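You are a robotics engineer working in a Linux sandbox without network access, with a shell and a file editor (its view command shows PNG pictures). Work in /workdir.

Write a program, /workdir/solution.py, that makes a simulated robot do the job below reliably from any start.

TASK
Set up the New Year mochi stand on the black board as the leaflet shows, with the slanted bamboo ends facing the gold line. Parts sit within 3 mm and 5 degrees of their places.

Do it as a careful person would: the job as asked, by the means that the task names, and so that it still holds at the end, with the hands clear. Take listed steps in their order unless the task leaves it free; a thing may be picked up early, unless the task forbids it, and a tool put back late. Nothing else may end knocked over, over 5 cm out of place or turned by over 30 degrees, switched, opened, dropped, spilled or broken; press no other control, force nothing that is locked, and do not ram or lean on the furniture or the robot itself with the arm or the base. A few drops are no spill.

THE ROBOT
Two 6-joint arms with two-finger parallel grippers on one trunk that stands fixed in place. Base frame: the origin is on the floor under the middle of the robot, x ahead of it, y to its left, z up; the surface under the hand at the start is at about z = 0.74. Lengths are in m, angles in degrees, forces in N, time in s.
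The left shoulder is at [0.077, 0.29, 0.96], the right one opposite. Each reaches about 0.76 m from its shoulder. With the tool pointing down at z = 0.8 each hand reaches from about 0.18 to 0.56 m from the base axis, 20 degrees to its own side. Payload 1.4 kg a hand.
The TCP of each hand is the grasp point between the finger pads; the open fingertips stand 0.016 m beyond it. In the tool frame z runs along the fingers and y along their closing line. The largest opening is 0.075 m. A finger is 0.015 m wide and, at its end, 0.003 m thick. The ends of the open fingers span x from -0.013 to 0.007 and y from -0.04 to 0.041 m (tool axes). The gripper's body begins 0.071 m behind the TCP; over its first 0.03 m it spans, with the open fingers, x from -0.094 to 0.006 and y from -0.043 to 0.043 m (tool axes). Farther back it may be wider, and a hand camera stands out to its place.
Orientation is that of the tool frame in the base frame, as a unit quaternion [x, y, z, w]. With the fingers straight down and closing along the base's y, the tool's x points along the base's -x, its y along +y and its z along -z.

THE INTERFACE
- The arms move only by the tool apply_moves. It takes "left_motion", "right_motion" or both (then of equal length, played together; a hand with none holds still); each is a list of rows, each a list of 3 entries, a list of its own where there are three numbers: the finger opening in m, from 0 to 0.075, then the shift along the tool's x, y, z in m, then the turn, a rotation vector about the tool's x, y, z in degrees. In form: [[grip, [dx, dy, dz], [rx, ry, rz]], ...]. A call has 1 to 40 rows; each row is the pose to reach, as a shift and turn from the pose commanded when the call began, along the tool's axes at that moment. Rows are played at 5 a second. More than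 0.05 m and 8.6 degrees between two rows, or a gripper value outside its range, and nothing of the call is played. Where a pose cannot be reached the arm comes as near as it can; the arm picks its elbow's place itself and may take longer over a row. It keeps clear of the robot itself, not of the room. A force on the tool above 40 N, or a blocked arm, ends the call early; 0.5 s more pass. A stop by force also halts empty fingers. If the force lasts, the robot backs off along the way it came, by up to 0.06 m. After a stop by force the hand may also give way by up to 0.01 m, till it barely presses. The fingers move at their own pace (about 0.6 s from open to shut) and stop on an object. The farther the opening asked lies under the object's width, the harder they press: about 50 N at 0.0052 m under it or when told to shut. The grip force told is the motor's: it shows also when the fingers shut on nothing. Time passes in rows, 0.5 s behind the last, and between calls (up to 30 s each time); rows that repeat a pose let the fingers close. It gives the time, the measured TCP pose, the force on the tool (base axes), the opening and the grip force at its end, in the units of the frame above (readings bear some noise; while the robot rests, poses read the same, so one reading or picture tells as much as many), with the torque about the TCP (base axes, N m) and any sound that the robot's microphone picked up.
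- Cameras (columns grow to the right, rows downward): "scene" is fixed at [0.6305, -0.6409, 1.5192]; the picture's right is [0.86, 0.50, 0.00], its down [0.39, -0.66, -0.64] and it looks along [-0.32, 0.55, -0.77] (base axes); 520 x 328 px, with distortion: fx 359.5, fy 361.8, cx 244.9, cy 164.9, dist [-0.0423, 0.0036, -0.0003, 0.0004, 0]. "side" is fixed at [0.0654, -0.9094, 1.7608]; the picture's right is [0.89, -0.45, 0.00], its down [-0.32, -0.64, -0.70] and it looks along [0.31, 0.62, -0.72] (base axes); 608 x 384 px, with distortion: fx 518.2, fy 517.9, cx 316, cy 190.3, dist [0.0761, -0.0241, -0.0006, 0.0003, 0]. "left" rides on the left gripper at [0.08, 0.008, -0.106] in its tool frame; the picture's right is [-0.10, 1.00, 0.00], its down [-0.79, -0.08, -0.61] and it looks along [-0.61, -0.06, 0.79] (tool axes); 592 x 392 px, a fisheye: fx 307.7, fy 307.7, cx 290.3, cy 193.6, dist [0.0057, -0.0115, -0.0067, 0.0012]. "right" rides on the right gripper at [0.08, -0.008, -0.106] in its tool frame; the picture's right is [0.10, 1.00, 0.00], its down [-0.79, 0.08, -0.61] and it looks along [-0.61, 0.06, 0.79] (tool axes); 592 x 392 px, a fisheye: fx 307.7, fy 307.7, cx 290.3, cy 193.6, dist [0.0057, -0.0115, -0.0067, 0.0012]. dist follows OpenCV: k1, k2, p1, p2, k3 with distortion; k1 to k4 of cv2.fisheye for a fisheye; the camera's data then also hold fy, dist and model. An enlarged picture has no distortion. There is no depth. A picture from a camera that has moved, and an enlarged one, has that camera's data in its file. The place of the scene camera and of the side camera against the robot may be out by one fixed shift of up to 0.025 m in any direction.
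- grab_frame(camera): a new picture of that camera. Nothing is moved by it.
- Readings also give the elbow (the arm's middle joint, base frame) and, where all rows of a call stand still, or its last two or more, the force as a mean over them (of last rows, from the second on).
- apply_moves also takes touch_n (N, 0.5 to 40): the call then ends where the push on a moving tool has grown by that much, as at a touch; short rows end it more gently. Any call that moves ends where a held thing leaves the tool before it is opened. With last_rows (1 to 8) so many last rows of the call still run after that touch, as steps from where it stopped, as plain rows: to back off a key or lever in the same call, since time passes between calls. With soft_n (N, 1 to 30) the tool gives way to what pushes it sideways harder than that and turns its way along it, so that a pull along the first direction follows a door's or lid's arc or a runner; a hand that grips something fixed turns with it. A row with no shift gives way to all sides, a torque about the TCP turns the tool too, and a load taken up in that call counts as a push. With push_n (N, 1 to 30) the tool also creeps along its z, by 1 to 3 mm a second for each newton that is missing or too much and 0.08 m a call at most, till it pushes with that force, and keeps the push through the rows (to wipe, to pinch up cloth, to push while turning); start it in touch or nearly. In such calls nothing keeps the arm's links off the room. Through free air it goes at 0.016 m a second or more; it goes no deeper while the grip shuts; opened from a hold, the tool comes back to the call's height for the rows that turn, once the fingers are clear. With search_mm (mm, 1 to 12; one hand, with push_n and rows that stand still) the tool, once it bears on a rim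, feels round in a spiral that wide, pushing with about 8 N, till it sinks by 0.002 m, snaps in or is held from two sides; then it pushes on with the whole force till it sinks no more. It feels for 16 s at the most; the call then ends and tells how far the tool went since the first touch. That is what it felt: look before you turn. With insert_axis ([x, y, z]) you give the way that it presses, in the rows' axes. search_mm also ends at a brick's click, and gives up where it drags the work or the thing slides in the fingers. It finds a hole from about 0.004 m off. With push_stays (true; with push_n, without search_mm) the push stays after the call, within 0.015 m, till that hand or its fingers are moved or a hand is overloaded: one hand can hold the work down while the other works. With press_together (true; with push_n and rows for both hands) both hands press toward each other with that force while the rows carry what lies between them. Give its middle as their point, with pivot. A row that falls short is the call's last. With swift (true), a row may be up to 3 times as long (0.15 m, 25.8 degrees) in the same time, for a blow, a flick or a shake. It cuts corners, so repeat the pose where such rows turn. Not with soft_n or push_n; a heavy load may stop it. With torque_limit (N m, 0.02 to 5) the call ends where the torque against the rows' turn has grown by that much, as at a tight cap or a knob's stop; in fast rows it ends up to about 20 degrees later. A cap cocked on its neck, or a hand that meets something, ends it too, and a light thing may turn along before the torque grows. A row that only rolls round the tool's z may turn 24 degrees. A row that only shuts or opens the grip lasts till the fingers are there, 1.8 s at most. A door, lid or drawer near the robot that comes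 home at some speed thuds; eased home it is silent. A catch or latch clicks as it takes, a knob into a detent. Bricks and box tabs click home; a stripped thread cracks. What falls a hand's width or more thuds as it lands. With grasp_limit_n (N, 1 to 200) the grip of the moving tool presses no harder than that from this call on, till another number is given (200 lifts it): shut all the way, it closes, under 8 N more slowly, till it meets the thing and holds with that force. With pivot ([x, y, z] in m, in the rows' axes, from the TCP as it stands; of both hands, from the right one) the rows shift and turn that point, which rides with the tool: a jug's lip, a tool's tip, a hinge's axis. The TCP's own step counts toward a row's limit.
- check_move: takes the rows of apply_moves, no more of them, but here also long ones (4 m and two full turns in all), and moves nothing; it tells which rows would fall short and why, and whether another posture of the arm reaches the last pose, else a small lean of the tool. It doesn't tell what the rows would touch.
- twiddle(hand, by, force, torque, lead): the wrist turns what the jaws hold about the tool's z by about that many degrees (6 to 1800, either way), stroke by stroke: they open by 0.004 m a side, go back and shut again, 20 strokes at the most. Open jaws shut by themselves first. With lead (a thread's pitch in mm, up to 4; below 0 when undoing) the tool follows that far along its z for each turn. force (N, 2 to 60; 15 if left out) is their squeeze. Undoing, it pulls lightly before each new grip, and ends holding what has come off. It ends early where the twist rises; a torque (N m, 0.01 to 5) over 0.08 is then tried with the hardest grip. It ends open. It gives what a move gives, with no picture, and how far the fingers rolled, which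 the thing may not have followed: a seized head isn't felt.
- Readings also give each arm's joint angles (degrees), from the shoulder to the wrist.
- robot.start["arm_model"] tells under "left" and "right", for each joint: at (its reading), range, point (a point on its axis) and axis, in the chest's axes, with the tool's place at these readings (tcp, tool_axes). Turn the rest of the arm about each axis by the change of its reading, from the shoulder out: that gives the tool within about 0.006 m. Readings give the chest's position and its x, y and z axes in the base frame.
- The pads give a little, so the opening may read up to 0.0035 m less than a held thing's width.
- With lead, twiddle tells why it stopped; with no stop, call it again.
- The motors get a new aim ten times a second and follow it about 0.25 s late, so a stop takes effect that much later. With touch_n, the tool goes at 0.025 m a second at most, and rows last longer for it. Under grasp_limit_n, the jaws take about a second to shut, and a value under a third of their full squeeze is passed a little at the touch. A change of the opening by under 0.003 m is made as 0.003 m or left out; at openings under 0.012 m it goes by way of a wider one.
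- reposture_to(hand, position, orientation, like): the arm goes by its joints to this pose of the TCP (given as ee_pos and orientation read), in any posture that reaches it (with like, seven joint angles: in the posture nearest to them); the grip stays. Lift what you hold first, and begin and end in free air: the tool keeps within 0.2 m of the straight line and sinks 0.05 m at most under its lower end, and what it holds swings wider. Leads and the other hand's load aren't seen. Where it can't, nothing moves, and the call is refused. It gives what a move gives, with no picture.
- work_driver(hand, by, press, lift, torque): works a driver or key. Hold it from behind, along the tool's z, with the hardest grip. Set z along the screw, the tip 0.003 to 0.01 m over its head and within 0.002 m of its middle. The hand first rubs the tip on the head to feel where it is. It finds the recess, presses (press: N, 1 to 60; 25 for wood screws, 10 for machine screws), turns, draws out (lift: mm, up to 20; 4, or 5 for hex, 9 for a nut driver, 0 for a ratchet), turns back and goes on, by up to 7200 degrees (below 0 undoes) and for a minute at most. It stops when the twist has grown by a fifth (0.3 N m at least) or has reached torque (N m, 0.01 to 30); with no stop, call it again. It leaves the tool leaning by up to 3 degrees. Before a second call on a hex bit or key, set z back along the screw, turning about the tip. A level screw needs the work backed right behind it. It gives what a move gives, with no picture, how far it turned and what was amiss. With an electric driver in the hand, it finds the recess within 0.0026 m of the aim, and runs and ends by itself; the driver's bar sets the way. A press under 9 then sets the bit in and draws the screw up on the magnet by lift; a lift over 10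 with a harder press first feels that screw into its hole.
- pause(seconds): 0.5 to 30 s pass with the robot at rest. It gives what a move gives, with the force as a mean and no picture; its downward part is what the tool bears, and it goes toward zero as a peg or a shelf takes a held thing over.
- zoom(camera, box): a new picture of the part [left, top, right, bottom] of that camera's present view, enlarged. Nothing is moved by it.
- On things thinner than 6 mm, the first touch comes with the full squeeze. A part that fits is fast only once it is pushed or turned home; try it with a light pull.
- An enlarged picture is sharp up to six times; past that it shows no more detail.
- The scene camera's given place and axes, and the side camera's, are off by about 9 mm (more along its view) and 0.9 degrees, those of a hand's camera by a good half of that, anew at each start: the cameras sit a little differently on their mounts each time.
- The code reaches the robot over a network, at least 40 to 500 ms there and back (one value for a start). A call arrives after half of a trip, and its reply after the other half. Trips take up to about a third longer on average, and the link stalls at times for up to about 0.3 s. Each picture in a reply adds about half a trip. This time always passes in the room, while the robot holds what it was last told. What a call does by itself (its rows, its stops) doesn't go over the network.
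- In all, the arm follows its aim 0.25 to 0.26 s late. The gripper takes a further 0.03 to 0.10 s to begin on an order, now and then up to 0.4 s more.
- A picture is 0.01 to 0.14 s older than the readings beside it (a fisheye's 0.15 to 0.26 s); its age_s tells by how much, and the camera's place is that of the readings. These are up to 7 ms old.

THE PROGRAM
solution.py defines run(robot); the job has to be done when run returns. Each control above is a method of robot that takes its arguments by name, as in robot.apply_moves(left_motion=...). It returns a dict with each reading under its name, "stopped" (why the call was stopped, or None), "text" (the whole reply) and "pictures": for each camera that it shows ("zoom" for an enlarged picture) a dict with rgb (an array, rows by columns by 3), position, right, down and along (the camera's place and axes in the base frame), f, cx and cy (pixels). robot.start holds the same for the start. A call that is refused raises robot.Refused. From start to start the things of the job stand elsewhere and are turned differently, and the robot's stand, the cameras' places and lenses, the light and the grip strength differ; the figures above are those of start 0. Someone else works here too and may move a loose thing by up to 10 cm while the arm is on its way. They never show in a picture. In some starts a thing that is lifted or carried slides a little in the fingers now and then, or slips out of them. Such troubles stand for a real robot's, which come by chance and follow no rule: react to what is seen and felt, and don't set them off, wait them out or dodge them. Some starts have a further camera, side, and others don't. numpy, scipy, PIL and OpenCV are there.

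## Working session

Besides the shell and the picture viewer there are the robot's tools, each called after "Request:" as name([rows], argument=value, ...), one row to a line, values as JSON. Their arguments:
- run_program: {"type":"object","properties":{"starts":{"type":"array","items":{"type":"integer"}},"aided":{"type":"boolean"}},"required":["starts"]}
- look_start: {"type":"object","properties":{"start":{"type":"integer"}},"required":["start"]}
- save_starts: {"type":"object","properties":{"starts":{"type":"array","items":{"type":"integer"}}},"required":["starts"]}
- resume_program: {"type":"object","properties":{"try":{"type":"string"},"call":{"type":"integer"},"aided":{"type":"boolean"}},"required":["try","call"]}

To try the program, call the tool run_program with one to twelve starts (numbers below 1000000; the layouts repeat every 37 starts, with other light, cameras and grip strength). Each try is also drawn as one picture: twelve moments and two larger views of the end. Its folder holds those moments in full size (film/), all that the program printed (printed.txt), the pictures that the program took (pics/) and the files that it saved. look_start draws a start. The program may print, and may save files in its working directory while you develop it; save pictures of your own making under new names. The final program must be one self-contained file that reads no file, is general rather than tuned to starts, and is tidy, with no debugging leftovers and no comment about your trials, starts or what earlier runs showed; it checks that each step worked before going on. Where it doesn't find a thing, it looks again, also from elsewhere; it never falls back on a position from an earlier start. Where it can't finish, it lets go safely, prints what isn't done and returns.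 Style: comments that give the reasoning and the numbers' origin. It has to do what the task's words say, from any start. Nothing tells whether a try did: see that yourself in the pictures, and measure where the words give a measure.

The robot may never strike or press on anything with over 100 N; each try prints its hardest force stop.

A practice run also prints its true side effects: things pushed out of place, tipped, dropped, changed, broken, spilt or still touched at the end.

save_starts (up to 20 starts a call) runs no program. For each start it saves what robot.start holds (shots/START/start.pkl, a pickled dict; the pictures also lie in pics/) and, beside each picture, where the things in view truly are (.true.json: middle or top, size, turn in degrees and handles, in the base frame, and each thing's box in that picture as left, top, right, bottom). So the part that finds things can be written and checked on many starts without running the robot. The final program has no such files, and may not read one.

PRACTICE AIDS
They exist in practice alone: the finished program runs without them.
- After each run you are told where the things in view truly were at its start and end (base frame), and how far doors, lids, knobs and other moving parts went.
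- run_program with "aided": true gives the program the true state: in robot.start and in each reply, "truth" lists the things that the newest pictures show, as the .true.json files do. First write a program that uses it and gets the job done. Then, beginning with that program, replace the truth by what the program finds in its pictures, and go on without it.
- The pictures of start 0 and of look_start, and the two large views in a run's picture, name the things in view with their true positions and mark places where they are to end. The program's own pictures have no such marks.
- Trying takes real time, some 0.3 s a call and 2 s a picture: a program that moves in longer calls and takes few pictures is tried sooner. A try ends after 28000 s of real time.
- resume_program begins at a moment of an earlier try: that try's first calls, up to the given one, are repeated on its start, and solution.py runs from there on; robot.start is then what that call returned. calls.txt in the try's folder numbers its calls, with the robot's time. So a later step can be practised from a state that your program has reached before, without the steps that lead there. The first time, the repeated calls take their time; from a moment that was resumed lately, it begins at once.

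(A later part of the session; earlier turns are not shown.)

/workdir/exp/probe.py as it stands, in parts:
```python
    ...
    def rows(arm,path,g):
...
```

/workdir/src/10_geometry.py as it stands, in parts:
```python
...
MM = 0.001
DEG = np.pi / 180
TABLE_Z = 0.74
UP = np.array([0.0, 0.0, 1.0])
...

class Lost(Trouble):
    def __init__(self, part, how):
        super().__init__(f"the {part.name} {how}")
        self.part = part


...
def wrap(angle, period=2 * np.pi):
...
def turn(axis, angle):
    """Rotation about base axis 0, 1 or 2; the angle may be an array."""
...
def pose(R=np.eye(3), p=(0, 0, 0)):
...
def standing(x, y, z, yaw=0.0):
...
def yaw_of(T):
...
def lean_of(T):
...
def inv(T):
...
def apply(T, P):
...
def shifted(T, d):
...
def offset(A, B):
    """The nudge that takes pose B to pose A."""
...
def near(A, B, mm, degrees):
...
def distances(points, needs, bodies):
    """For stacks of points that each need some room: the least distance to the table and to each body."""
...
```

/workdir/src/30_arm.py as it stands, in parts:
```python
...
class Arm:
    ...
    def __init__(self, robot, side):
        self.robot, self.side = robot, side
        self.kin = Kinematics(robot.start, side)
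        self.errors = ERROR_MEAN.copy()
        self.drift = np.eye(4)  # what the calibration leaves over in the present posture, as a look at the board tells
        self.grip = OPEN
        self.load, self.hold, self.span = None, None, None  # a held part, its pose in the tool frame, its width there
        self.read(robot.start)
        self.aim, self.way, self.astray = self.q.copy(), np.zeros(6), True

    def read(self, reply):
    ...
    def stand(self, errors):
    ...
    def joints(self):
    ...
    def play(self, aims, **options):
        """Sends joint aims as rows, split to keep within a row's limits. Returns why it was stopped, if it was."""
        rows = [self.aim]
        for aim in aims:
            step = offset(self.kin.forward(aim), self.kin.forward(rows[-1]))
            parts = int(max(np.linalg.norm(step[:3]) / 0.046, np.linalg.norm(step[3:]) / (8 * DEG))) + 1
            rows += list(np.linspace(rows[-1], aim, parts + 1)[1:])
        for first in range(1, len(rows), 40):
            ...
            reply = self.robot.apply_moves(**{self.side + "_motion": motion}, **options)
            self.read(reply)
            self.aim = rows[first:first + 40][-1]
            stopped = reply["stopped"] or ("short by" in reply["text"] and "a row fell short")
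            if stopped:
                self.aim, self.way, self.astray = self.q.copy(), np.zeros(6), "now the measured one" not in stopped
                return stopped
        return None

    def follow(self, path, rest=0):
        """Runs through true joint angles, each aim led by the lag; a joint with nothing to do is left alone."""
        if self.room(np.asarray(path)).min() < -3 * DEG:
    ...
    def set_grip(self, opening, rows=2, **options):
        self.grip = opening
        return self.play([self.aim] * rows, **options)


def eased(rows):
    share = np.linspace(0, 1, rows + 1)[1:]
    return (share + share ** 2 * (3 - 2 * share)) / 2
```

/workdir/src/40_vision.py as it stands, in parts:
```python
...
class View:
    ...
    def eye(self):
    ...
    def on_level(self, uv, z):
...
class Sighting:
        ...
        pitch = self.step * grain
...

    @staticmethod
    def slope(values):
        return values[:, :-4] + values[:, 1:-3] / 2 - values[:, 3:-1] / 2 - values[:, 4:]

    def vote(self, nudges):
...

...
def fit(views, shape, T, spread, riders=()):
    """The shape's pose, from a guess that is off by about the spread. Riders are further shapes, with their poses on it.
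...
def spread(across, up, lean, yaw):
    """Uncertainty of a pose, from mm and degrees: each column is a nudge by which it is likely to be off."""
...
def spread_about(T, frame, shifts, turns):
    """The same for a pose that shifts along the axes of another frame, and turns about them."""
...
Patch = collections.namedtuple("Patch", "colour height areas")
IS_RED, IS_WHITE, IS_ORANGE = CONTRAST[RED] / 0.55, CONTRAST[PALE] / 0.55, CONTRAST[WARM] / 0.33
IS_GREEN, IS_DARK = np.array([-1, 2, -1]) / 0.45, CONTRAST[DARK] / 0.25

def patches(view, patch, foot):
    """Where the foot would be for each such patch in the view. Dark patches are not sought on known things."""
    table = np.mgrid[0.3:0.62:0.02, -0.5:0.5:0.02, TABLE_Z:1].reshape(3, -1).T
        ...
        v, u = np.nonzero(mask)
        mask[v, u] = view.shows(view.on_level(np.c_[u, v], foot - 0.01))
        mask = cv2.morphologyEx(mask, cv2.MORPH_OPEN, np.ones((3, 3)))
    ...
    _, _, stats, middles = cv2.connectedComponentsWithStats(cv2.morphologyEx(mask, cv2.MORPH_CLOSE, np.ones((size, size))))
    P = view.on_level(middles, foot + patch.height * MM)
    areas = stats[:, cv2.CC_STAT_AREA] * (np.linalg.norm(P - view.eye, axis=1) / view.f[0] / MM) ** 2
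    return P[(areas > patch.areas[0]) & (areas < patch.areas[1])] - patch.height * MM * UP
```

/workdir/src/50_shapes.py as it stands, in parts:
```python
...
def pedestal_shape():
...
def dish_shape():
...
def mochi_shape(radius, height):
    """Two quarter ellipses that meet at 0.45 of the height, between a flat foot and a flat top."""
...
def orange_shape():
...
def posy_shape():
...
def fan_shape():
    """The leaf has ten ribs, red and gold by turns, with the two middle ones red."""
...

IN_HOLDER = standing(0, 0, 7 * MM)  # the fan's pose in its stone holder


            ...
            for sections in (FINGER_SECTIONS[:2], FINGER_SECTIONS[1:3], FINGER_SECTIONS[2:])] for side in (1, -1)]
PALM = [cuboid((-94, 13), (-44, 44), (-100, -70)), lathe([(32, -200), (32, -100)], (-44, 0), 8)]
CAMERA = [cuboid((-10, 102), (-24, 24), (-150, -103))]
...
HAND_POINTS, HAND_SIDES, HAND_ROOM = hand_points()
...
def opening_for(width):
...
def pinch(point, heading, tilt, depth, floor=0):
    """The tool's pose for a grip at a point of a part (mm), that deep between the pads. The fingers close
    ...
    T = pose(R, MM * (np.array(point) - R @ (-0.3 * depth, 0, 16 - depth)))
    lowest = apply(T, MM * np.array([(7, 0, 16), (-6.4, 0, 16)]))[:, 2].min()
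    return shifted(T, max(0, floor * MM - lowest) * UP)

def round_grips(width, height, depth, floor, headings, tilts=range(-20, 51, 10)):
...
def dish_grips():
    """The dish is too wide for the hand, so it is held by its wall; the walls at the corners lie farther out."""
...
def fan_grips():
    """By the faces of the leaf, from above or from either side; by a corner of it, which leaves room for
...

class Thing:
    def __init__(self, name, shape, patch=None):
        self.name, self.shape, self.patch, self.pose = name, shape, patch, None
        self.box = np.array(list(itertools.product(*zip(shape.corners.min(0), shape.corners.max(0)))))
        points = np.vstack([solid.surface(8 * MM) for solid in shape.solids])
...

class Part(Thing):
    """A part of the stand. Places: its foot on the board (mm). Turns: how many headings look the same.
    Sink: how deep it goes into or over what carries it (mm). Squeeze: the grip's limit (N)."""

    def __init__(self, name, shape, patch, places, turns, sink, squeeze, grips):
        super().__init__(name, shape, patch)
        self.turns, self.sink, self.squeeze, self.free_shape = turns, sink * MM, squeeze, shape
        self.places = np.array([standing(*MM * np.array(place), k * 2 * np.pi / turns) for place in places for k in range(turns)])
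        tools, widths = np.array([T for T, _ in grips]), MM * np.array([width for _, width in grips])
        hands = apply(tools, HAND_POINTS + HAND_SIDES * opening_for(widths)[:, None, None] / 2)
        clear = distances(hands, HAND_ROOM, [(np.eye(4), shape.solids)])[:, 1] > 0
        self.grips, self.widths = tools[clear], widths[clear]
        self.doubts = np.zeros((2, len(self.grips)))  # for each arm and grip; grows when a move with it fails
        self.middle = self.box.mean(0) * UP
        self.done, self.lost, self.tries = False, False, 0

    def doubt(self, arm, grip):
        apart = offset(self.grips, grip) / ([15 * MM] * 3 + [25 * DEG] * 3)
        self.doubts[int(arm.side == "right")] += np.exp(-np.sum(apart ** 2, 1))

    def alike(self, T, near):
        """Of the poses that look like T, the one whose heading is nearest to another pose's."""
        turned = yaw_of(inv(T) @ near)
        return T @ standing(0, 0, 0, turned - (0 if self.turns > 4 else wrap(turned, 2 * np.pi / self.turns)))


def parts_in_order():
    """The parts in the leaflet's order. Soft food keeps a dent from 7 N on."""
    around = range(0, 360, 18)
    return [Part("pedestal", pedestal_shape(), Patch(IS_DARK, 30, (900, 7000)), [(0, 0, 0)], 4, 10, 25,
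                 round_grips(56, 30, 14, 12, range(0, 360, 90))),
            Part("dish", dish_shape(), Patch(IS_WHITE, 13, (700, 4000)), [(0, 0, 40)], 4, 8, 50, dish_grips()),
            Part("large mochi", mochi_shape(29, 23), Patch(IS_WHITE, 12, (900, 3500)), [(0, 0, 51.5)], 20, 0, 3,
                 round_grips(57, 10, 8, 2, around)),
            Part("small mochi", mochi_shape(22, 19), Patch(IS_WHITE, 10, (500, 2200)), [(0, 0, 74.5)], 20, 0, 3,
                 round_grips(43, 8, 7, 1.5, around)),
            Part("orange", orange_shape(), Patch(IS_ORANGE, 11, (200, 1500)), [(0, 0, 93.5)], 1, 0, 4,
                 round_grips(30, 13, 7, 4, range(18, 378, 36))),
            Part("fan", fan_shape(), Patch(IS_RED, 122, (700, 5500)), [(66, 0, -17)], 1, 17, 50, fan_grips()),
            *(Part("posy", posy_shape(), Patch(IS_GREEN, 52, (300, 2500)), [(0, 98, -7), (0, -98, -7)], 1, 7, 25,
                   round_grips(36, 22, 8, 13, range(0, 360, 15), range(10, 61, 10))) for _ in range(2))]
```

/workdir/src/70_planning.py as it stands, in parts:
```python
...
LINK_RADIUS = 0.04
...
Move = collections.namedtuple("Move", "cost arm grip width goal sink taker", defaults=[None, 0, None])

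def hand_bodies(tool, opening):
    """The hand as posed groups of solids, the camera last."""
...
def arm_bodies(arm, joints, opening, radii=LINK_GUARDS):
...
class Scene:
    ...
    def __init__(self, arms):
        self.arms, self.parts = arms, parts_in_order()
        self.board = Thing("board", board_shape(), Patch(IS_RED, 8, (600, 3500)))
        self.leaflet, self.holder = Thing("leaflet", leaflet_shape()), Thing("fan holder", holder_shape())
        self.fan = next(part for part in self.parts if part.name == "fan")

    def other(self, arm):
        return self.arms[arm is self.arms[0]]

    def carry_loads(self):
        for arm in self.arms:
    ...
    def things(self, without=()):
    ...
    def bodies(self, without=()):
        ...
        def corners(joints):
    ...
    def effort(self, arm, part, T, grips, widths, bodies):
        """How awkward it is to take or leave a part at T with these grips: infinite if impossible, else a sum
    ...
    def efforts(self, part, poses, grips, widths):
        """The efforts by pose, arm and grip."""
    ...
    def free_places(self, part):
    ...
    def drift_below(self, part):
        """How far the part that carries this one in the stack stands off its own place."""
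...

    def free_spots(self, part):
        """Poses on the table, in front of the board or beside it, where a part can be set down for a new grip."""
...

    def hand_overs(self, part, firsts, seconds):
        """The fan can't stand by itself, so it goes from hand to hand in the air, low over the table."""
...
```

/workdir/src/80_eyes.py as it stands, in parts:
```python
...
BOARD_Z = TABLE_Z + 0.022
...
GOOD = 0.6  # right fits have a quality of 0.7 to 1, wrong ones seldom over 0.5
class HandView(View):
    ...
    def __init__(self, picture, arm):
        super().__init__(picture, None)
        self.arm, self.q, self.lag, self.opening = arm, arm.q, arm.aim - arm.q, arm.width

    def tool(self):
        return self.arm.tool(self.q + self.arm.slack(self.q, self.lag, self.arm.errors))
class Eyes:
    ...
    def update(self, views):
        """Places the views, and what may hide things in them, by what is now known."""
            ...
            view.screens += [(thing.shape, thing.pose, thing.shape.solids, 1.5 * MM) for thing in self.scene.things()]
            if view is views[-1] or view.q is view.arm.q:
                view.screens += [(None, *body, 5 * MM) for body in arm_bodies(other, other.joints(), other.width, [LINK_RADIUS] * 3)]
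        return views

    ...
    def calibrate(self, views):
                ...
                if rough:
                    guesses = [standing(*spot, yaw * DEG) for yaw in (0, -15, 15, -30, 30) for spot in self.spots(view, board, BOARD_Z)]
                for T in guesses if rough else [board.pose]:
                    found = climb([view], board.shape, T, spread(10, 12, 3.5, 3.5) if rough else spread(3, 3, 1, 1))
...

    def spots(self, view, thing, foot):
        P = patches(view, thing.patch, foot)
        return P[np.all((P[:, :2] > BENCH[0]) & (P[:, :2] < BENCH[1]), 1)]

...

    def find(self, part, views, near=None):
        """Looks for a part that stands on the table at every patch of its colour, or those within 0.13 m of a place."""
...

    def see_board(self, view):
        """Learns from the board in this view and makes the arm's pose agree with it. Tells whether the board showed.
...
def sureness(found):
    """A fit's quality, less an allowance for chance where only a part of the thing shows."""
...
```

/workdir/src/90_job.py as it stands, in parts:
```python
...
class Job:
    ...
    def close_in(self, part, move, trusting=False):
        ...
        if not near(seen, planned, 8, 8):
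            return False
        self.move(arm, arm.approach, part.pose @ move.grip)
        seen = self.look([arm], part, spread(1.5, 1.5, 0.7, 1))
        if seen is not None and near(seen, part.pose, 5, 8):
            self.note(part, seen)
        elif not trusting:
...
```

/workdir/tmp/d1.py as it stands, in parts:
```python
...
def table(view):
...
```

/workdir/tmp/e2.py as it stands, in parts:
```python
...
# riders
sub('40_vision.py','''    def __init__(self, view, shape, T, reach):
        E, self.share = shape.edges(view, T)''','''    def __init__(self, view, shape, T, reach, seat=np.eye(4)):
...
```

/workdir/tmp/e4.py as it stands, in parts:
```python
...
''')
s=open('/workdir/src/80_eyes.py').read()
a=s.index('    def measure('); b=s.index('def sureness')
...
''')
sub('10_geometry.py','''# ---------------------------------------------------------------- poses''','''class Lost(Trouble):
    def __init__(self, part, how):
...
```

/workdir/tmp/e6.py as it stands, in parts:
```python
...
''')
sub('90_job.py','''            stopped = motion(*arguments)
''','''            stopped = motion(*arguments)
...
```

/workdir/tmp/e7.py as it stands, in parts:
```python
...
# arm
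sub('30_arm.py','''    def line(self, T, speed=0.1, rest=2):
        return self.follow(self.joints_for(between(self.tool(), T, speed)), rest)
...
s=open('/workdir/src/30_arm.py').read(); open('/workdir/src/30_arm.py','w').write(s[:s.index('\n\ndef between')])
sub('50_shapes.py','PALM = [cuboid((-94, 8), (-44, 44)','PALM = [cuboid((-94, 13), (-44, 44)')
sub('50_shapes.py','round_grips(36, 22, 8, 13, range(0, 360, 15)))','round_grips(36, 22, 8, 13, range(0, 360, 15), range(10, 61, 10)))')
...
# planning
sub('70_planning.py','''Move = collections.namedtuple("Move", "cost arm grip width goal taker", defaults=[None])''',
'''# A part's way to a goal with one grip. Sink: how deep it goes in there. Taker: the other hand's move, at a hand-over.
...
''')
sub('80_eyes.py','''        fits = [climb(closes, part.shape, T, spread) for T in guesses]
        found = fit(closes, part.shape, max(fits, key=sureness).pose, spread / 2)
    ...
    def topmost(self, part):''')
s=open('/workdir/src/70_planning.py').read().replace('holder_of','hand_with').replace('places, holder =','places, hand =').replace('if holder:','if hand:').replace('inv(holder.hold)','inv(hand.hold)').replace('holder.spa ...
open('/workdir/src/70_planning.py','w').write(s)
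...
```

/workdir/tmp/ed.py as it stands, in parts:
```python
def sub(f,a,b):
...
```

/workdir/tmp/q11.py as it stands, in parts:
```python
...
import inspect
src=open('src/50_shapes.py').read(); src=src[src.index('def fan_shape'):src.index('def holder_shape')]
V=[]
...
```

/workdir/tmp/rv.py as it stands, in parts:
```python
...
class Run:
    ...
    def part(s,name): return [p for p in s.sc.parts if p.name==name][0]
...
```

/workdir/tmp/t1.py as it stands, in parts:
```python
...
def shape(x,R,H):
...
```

```bash
cd /workdir && cp -r src bak/src_ctx7 && export PYTHONPATH=$PYTHONPATH:/workdir/tmp && cat > tmp/e1.py <<'E'
from ed import sub
import re
# --- arm
sub('30_arm.py','''        self.robot, self.side = robot, side
''','''        self.robot, self.side, self.other = robot, side, None
''')
sub('30_arm.py','''        self.load, self.hold, self.span = None, None, None  # a held part, its pose in the tool frame, its width there
''','''        self.load, self.span = None, None  # a held part, and its width between the fingers
        self.hold, self.first_hold = None, None  # its pose in the tool frame, now and as it was taken
''')
sub('30_arm.py','''            self.read(reply)
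            self.aim = rows[first:first + 40][-1]
            stopped = reply["stopped"] or ("short by" in reply["text"] and "a row fell short")
            if stopped:
                self.aim, self.way, self.astray = self.q.copy(), np.zeros(6), "now the measured one" not in stopped
                return stopped
''','''            self.aim = rows[first:first + 40][-1]
            stopped = reply["stopped"] or ("short by" in reply["text"] and "a row fell short")
            for arm in self, self.other:
                arm.read(reply)
                if stopped:  # that resets the commands of both arms
                    arm.aim, arm.way, arm.astray = arm.q.copy(), np.zeros(6), "now the measured one" not in stopped
            if stopped:
                return stopped
''')
sub('30_arm.py','''        return self.play([self.aim] * rows, **options)
''','''        return self.play([self.aim] * rows, **options)

    def await_fingers(self):
        """Under a low limit the fingers close slowly, and on soft food they overshoot and come back."""
        for _ in range(5):
            before = self.width
            self.play([self.aim] * 2)
            if abs(self.width - before) < 0.5 * MM:
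                break
''')
for f in ('70_planning.py','80_eyes.py','90_job.py'):
    s=open('src/'+f).read()
    s=re.sub(r'self\.(scene\.)?other\(([\w.]+)\)',r'\2.other',s); open('src/'+f,'w').write(s)
sub('70_planning.py','''    def other(self, arm):
        return self.arms[arm is self.arms[0]]

''','''    def due(self):
        return next((part for part in self.parts if not part.done), None)

''')
sub('70_planning.py','''        self.arms, self.parts = arms, parts_in_order()
''','''        self.arms, self.parts = arms, parts_in_order()
        arms[1].other, arms[0].other = arms
''')
# --- vision
sub('40_vision.py','''def patches(view, patch, foot):
    """Where the foot would be for each such patch in the view. Dark patches are not sought on known things."""''',
'''def patches(view, patch, level):
    """The middles of such patches in the view, if they lie on that level. Dark ones are not sought on known things."""''')
sub('40_vision.py','np.c_[u, v], foot - 0.01)','np.c_[u, v], TABLE_Z - 0.01)')
sub('40_vision.py','view.on_level(middles, foot + patch.height * MM)','view.on_level(middles, level)')
sub('40_vision.py','''(areas < patch.areas[1])] - patch.height * MM * UP''','''(areas < patch.areas[1])]''')
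# --- shapes
sub('50_shapes.py','''class Thing:
''','''def flat_fan_grips():
    """By the edges of a stem that lies on the table. It is 4 mm thick, so the fingertips aim 1 mm into the table."""
    grips = []
    for way, tilt in itertools.product((1, -1), (70, 90, -90)):
        T = pinch((0, 0, 80), 90 - 90 * way, tilt, 0)
        down = np.array([way * np.sign(tilt), 0, 0])
        grips.append((shifted(T, down * (3 * MM - (apply(T, TIP_CORNERS) @ down).max())), 10))
    return grips


class Thing:
''')
sub('50_shapes.py','''    lowest = apply(T, MM * np.array([(7, 0, 16), (-6.4, 0, 16)]))[:, 2].min()
    return shifted(T, max(0, floor * MM - lowest) * UP)''','''    return shifted(T, max(0, floor * MM - apply(T, TIP_CORNERS)[:, 2].min()) * UP)''')
sub('50_shapes.py','''PALM = [''','''TIP_CORNERS = MM * np.array([(7, 0, 16), (-6.4, 0, 16)])
PALM = [''')
s=open('src/50_shapes.py').read(); i=s.index('class Part(Thing):')
s=s[:i]+'''class Part(Thing):
    """A part of the stand. Places: its foot on the board (mm). Turns: how many headings look the same.
    Sink: how deep it goes into or over what carries it (mm). Squeeze: the grip's limit (N).
    Leans: how it can lie after a fall (degrees); the spare grips are for that."""

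    def __init__(self, name, shape, patch, places, turns, sink, squeeze, grips, leans=(), spare=()):
        super().__init__(name, shape, patch)
        self.turns, self.sink, self.squeeze, self.free_shape = turns, sink * MM, squeeze, shape
        self.places = np.array([standing(*MM * np.array(place), k * 2 * np.pi / turns)
                                for place in places for k in range(turns)])
        tools, widths = map(np.array, zip(*grips, *spare))
        hands = apply(tools, HAND_POINTS + HAND_SIDES * opening_for(MM * widths)[:, None, None] / 2)
        clear = distances(hands, HAND_ROOM, [(np.eye(4), shape.solids)])[:, 1] > 0
        self.grips, self.widths = tools[clear], MM * widths[clear]
        # What speaks against each grip, for each arm; it grows when a move with that grip fails.
        self.doubts = np.array([[0.0] * len(grips) + [2.0] * len(spare)] * 2)[:, clear]
        self.middle = self.box.mean(0) * UP
        self.leans, self.done, self.tries = leans, False, 0

    def doubt(self, arm, grip):
        apart = offset(self.grips, grip) / ([15 * MM] * 3 + [25 * DEG] * 3)
        self.doubts[int(arm.side == "right")] += np.exp(-np.sum(apart ** 2, 1))

    def alike(self, T, other):
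        """Of the poses that look like T, the one whose heading is nearest to another pose's."""
        turned = yaw_of(inv(T) @ other)
        return T @ standing(0, 0, 0, turned - (0 if self.turns > 4 else wrap(turned, 2 * np.pi / self.turns)))

    def resting(self, R):
        """The poses in which the part, turned by a stack of rotations, rests on the level 0, its patch over the origin."""
        lowest = (R[..., 2, :] @ self.shape.corners.T).min(-1)
        return pose(R, -R[..., 2] * (1, 1, 0) * self.patch.height * MM - lowest[..., None] * UP)

    def rests(self, lean):
        """The ways to rest with this lean, 30 degrees apart: rolled so that it lies lowest, and in any heading."""
        rolls = self.resting(turn(1, lean * DEG) @ turn(2, np.arange(0, 360 // self.turns, 30) * DEG))
        rolls = rolls[rolls[:, 2, 3] < rolls[:, 2, 3].min() + 1.5 * MM]
        return (pose(turn(2, np.arange(0, 360 if lean else 1, 30) * DEG))[:, None] @ rolls).reshape(-1, 4, 4)


def parts_in_order():
    """The parts in the leaflet's order. Soft food keeps a dent from 7 N on, and the grip passes a low limit a little."""
    return [Part("pedestal", pedestal_shape(), Patch(IS_DARK, 30, (900, 7000)), [(0, 0, 0)], 4, 10, 25,
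                 round_grips(56, 28, 14, 10, range(0, 360, 90)),
                 [90], round_grips(56, 24, 10, 0, range(0, 360, 90), (60, 90, -90))),
            Part("dish", dish_shape(), Patch(IS_WHITE, 13, (700, 4000)), [(0, 0, 40.5)], 4, 8, 50, dish_grips()),
            Part("large mochi", mochi_shape(29, 23), Patch(IS_WHITE, 12, (900, 3500)), [(0, 0, 52.5)], 20, 0, 3,
                 round_grips(57, 10, 8, 2, range(0, 360, 18))),
            Part("small mochi", mochi_shape(22, 19), Patch(IS_WHITE, 10, (500, 2200)), [(0, 0, 75.8)], 20, 0, 3,
                 round_grips(43, 8, 7, 1.5, range(0, 360, 18))),
            Part("orange", orange_shape(), Patch(IS_ORANGE, 11, (200, 1500)), [(0, 0, 93.6)], 1, 0, 3,
                 round_grips(30, 13, 7, 4, range(18, 378, 36)),
                 [60, 90, 113], round_grips(30, 13, 7, 4, range(0, 360, 30), (65, 90, -90))),
            Part("fan", fan_shape(), Patch(IS_RED, 122, (700, 5500)), [(66, 0, -16.2)], 1, 17, 50,
                 fan_grips(), [90], flat_fan_grips()),
            *(Part("posy", posy_shape(), Patch(IS_GREEN, 52, (300, 2500)), [(0, 98, -6.3), (0, -98, -6.3)], 1, 7, 25,
                   round_grips(36, 19, 8, 10, range(0, 360, 15), range(10, 61, 10)),
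                   [90], round_grips(36, 19, 8, 10, range(0, 360, 20), (90, -90))) for _ in range(2))]
'''
s=s.replace("self.name, self.shape, self.patch, self.pose = name, shape, patch, None\n","self.name, self.shape, self.patch = name, shape, patch\n        self.pose, self.lost = None, False\n")
open('src/50_shapes.py','w').write(s)
# --- planning
s=open('src/70_planning.py').read()
i=s.index('    def free_spots(self, part):'); j=s.index('    def hand_overs(')
s=s[:i]+'''    def free_spots(self, part, rest=np.eye(4)):
        """Poses on the table, in front of the board or beside it, where a part can be set down in this way.
        They leave a hand room round the part that is due."""
        board = self.board.pose[:3, 3] * (1, 1, 0)
        spots = board + np.mgrid[-0.17:0.06:0.02, -0.36:0.37:0.02, TABLE_Z:1].reshape(3, -1).T
        radius = np.linalg.norm(apply(rest, part.points)[:, :2], axis=1).max()
        room = (distances(spots[:, None] + 0.015 * UP, radius - 0.02, self.bodies([part]))[:, 1:].min(1) > 0.038)
        room &= spots[:, 0] - radius > board[0] - 0.21
        if self.due() is not part and self.due().pose is not None:
            room &= np.linalg.norm(spots - self.due().pose[:3, 3], axis=1) > 0.15
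        return pose(turn(2, np.arange(0, 360, 15) * DEG), spots[room, None]).reshape(-1, 4, 4) @ rest

    def hand_with(self, part):
        return next((arm for arm in self.arms if arm.load is part), None)

    def on_board(self, part):
        return self.board.shape.solids[0].distance(apply(inv(self.board.pose), part.pose[:3, 3]) * (1, 1, 0)) < 1e-6

    def in_holder(self):
        return (self.holder.pose is not None and not self.hand_with(self.fan)
                and near(self.fan.pose, self.holder.pose @ IN_HOLDER, 8, 10))

    def in_slot(self):
        return near(self.fan.pose, self.board.pose @ self.fan.places[0], 3, 5)

    def topmost(self, part):
        """The highest part that rests on this one, or the part itself."""
        pile = [other for other in self.parts if other.pose is not None and not other.lost
                and np.linalg.norm((other.pose - part.pose)[:2, 3]) < 0.035]
        return max(pile, key=lambda other: apply(other.pose, other.middle)[2])

    def holds(self, part):
        """The grips that a part's next move can begin with: their costs for each arm, their poses, their widths."""
        hand = self.hand_with(part)
        if hand:
            costs = np.array([[0 if arm is hand else np.inf] for arm in self.arms])
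            return costs, inv(hand.hold)[None], np.array([hand.span])
        return self.efforts(part, [part.pose], part.grips, part.widths)[0] + part.doubts, part.grips, part.widths

    def plan(self, part, direct=True):
        """The next move of a part: to its place if one grip serves at both ends, else to a change of grip."""
        places = shifted(self.free_places(part), self.drift_below(part) / 2)
        here, grips, widths = self.holds(part)
        there = self.efforts(part, places, grips, widths)
        k, a, g = np.unravel_index(np.argmin(here + there), there.shape)
        moves = [Move(here[a, g] + there[k, a, g], self.arms[a], grips[g], widths[g], places[k], part.sink)] * direct
        firsts = self.easiest(here, grips, widths)
        if cheapest(moves).cost > 4:
            if self.hand_with(part):
                there = self.efforts(part, places, part.grips, part.widths)
            seconds = self.easiest(there.min(0) + part.doubts, part.grips, part.widths)
            if part is self.fan:
                moves += self.hand_overs(part, firsts, seconds)
            else:
                moves += self.relays(part, firsts, self.free_spots(part), seconds)
        if np.isinf(cheapest(moves).cost) and lean_of(part.pose) > 20 * DEG:
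            moves = self.rightings(part, firsts)
        if np.isinf(cheapest(moves).cost):
            raise NoGrip(f"no grip takes the {part.name} toward its place")
        return cheapest(moves)

    def rightings(self, part, firsts):
        """Moves that stand a fallen part up on the table, or turn it as it lies so that a hand then can."""
        moves = self.relays(part, firsts, self.free_spots(part)) if part is not self.fan else []
        if np.isfinite(cheapest(moves).cost):
            return moves
        leans = np.where(lean_of(-part.grips) < 80 * DEG, lean_of(-part.pose @ part.grips), np.inf)
        seconds = self.easiest(np.array([leans, leans]), part.grips, part.widths)
        return self.relays(part, firsts, self.free_spots(part, part.resting(part.pose[:3, :3])), seconds)

    def hindrance(self, part):
        """A part on the table without which this one could be taken."""
        loose = [other for other in self.parts if not (other.done or other.pose is None or other in (part, self.fan))]
        for other in sorted(loose, key=lambda other: np.linalg.norm((other.pose - part.pose)[:3, 3]))[:3]:
            T, other.pose = other.pose, None
            try:
                self.plan(part)
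                return other
            except NoGrip:
                continue
            finally:
                other.pose = T
        raise NoGrip(f"no grip takes the {part.name} toward its place")

    def way_out(self, part):
        """The move that leaves a held part safely: the fan in its holder, any other on the table."""
        spots = (self.holder.pose @ IN_HOLDER)[None] if part is self.fan else self.free_spots(part)
        move = cheapest(self.relays(part, self.easiest(*self.holds(part)), spots))
        if np.isinf(move.cost):
            raise NoGrip(f"there is no place to set the {part.name} down")
        return move._replace(sink=HOLDER_DEPTH * (part is self.fan))

    def steadying(self):
        """The best way to have the fingers on both faces of the fan's leaf as it stands in its slot."""
        costs, grips, widths = self.holds(self.fan)
        move = cheapest(self.easiest(np.where(widths < 5 * MM, costs, np.inf), grips, widths))
        if np.isinf(move.cost):
            raise NoGrip("no hand gets to the fan's leaf")
        return move._replace(goal=self.board.pose @ self.fan.places[0])

    def easiest(self, costs, grips, widths):
        return [Move(costs[a, g], self.arms[a], grips[g], widths[g])
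                for a in (0, 1) for g in np.argsort(costs[a])[:12] if np.isfinite(costs[a, g])]

    def costs_at(self, part, moves, spots, bodies=None):
        return np.array([move.cost + self.effort(move.arm, part, spots, move.grip, move.width, bodies) for move in moves])

    def relays(self, part, firsts, spots, seconds=None):
        """The best move with one of the first grips to one of the spots, where one of the second can take over."""
        def costs(spots, bodies):
            onward = 0 if seconds is None else self.costs_at(part, seconds, spots, bodies).min(0)
            return self.costs_at(part, firsts, spots, bodies) + onward

        if not firsts or seconds == [] or not len(spots):
            return []
        # Clearance is slow to work out, so that is done for a sample of the spots that the joints allow.
        rough = costs(spots, None).min(0)
        order = np.argsort(rough)[:np.isfinite(rough).sum() + 1]
        spots = spots[order[np.unique((np.linspace(0, 0.7, 60) ** 2 * len(order)).astype(int))]]
        total = costs(spots, self.bodies([part]))
        i, k = np.unravel_index(np.argmin(total), total.shape)
        return [firsts[i]._replace(cost=total[i, k] + 1, goal=spots[k])]

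'''+s[j:]
s=s.replace('''def hand_bodies(''','''def cheapest(moves):
    return min([Move(np.inf, None, None, None), *moves], key=lambda move: move.cost)


def hand_bodies(''',1)
open('src/70_planning.py','w').write(s)
sub('50_shapes.py','''IN_HOLDER = standing(0, 0, 7 * MM)  # the fan's pose in its stone holder
''','''IN_HOLDER, HOLDER_DEPTH = standing(0, 0, 7 * MM), 27 * MM  # the fan's pose in its stone holder, and how deep that is
''')
sub('10_geometry.py','''class Lost(Trouble):
    def __init__(self, part, how):
        super().__init__(f"the {part.name} {how}")
        self.part = part
''','''class NoGrip(Trouble):
    """Every grip is out of reach, or something is in its way."""


class Lost(Trouble):
    """A thing has to be looked for."""

    def __init__(self, thing, how):
        super().__init__(f"the {thing.name} {how}")
        self.thing = thing
''')
# --- eyes
sub('80_eyes.py','''        self.arm, self.q, self.lag, self.opening = arm, arm.q, arm.aim - arm.q, arm.width
''','''        self.arm, self.q, self.lag, self.opening = arm, arm.q, arm.aim - arm.q, arm.width
        self.other_arm = arm_bodies(arm.other, arm.other.joints(), arm.other.width, [LINK_RADIUS] * 3)
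''')
sub('80_eyes.py','''            other = view.arm.other
''','')
sub('80_eyes.py','''            if view is views[-1] or view.q is view.arm.q:
                view.screens += [(None, *body, 5 * MM) for body in arm_bodies(other, other.joints(), other.width, [LINK_RADIUS] * 3)]
''','''            view.screens += [(None, *body, 5 * MM) for body in view.other_arm]
''')
sub('80_eyes.py','''                    guesses = [standing(*spot, yaw * DEG) for yaw in (0, -15, 15, -30, 30) for spot in self.spots(view, board, BOARD_Z)]
''','''                    spots = self.spots(view, board.patch, BOARD_Z + board.patch.height * MM)
                    guesses = [standing(x, y, BOARD_Z, yaw * DEG) for yaw in (0, -15, 15, -30, 30) for x, y, _ in spots]
''')
sub('80_eyes.py','''    def spots(self, view, thing, foot):
        P = patches(view, thing.patch, foot)
''','''    @staticmethod
    def spots(view, patch, level):
        P = patches(view, patch, level)
''')
s=open('src/80_eyes.py').read()
i=s.index('    def find(self'); j=s.index('    def see_board(')
s=s[:i]+'''    def leads(self, part, view, last):
        """Stacks of poses worth trying for a part, one for each patch of its colour. At first it stands on the table,
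        the fan facing the robot in its holder. A lost one may lie in any way, on the board or on the stack too; and as
        its patch may not stand out there, a grid round the place where it was last, and its own places, are tried as well."""
        scene, is_fan = self.scene, part is self.scene.fan
        stacks = [IN_HOLDER @ pose(turn(2, np.arange(-60, 61, 30) * DEG)) if is_fan else part.rests(0)]
        levels, others = [TABLE_Z], scene.bodies([part, scene.holder] if is_fan else [part])
        if part.lost:
            stacks += [part.rests(lean) for lean in part.leans]
            levels += [BOARD_Z + other.places[0, 2, 3] for other in scene.parts[:5]]
        for rests, level in itertools.product(stacks, levels):
            feet = self.spots(view, part.patch, level + apply(rests[0], part.patch.height * MM * UP)[2])
            if last is not None and rests is stacks[0]:
                feet = np.vstack([feet, last + np.mgrid[-2:3, -2:3, :1].reshape(3, -1).T * 0.015])
            for x, y, _ in feet:
                below, above = distances(np.array([[(x, y, level + z)] for z in (-2 * MM, 12 * MM)]), 0, others).min(1)
                if below < 6 * MM < above and (last is None or np.hypot(x - last[0], y - last[1]) < 0.2):
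                    yield standing(x, y, level) @ rests
        if part.lost:
            yield from (T @ part.rests(0) for T in scene.free_places(part)[::part.turns])

    def find(self, part, views, last=None):
        """The best fit of a part to any lead in these views, or None."""
        tries = [(np.linalg.norm(guesses[0, :3, 3] - view.eye), view, guesses)
                 for view in self.update(views) for guesses in self.leads(part, view, last)]
        best, merit = None, GOOD - 0.25
        for distance, view, guesses in sorted(tries, key=lambda attempt: attempt[0]):
            handicap = 0.3 * distance  # far off, even a wrong shape comes within a pixel
            if 0.95 - handicap > merit:
                lean, pivot = 7 if part.lost else 0.7, pose(p=apply(guesses[0], part.patch.height * MM * UP))
                fits = [fit([view], part.shape, T, spread_about(T, pivot, (6, 6, 1.5), (lean, lean, 12))) for T in guesses]
                T = max(fits, key=sureness).pose
                found = fit([view], part.shape, T, spread_about(T, pivot, (4, 4, 1), (lean / 2, lean / 2, 8)))
                if sureness(found) - handicap > merit:
                    best, merit = found, sureness(found) - handicap
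        return best

'''+s[j:]
open('src/80_eyes.py','w').write(s)
sub('80_eyes.py','''            return False
        in_camera''','''            return False
        if riders:  # they sit only within a millimetre of where they are thought to be, so the board has the last word
            alone = fit([view], board.shape, found.pose, spread(1, 1, 0.3, 0.3))
            found = alone if alone.quality > 0.7 and alone.count > 100 else found
        in_camera''')
E
python3 tmp/e1.py && grep -n "other(" src/*.py exp/hook.py tmp/sim.py tmp/rv.py tmp/q4.py tmp/p1.py dev.py | cut -c1-140
```

```text
exp/hook.py:48:        poses=[t.pose for t in (sc.board,sc.leaflet,sc.holder,*sc.parts)],other=(sc.other(view.arm).q,sc.other(view.arm).aim,
tmp/sim.py:18:            o=sc.other(a); tt[0]+=.2*(len(path)+rest)+.5
tmp/rv.py:9:        d=s.by[n]; a=s.arms[d['side']=='right']; o=s.sc.other(a); sc=s.sc
```

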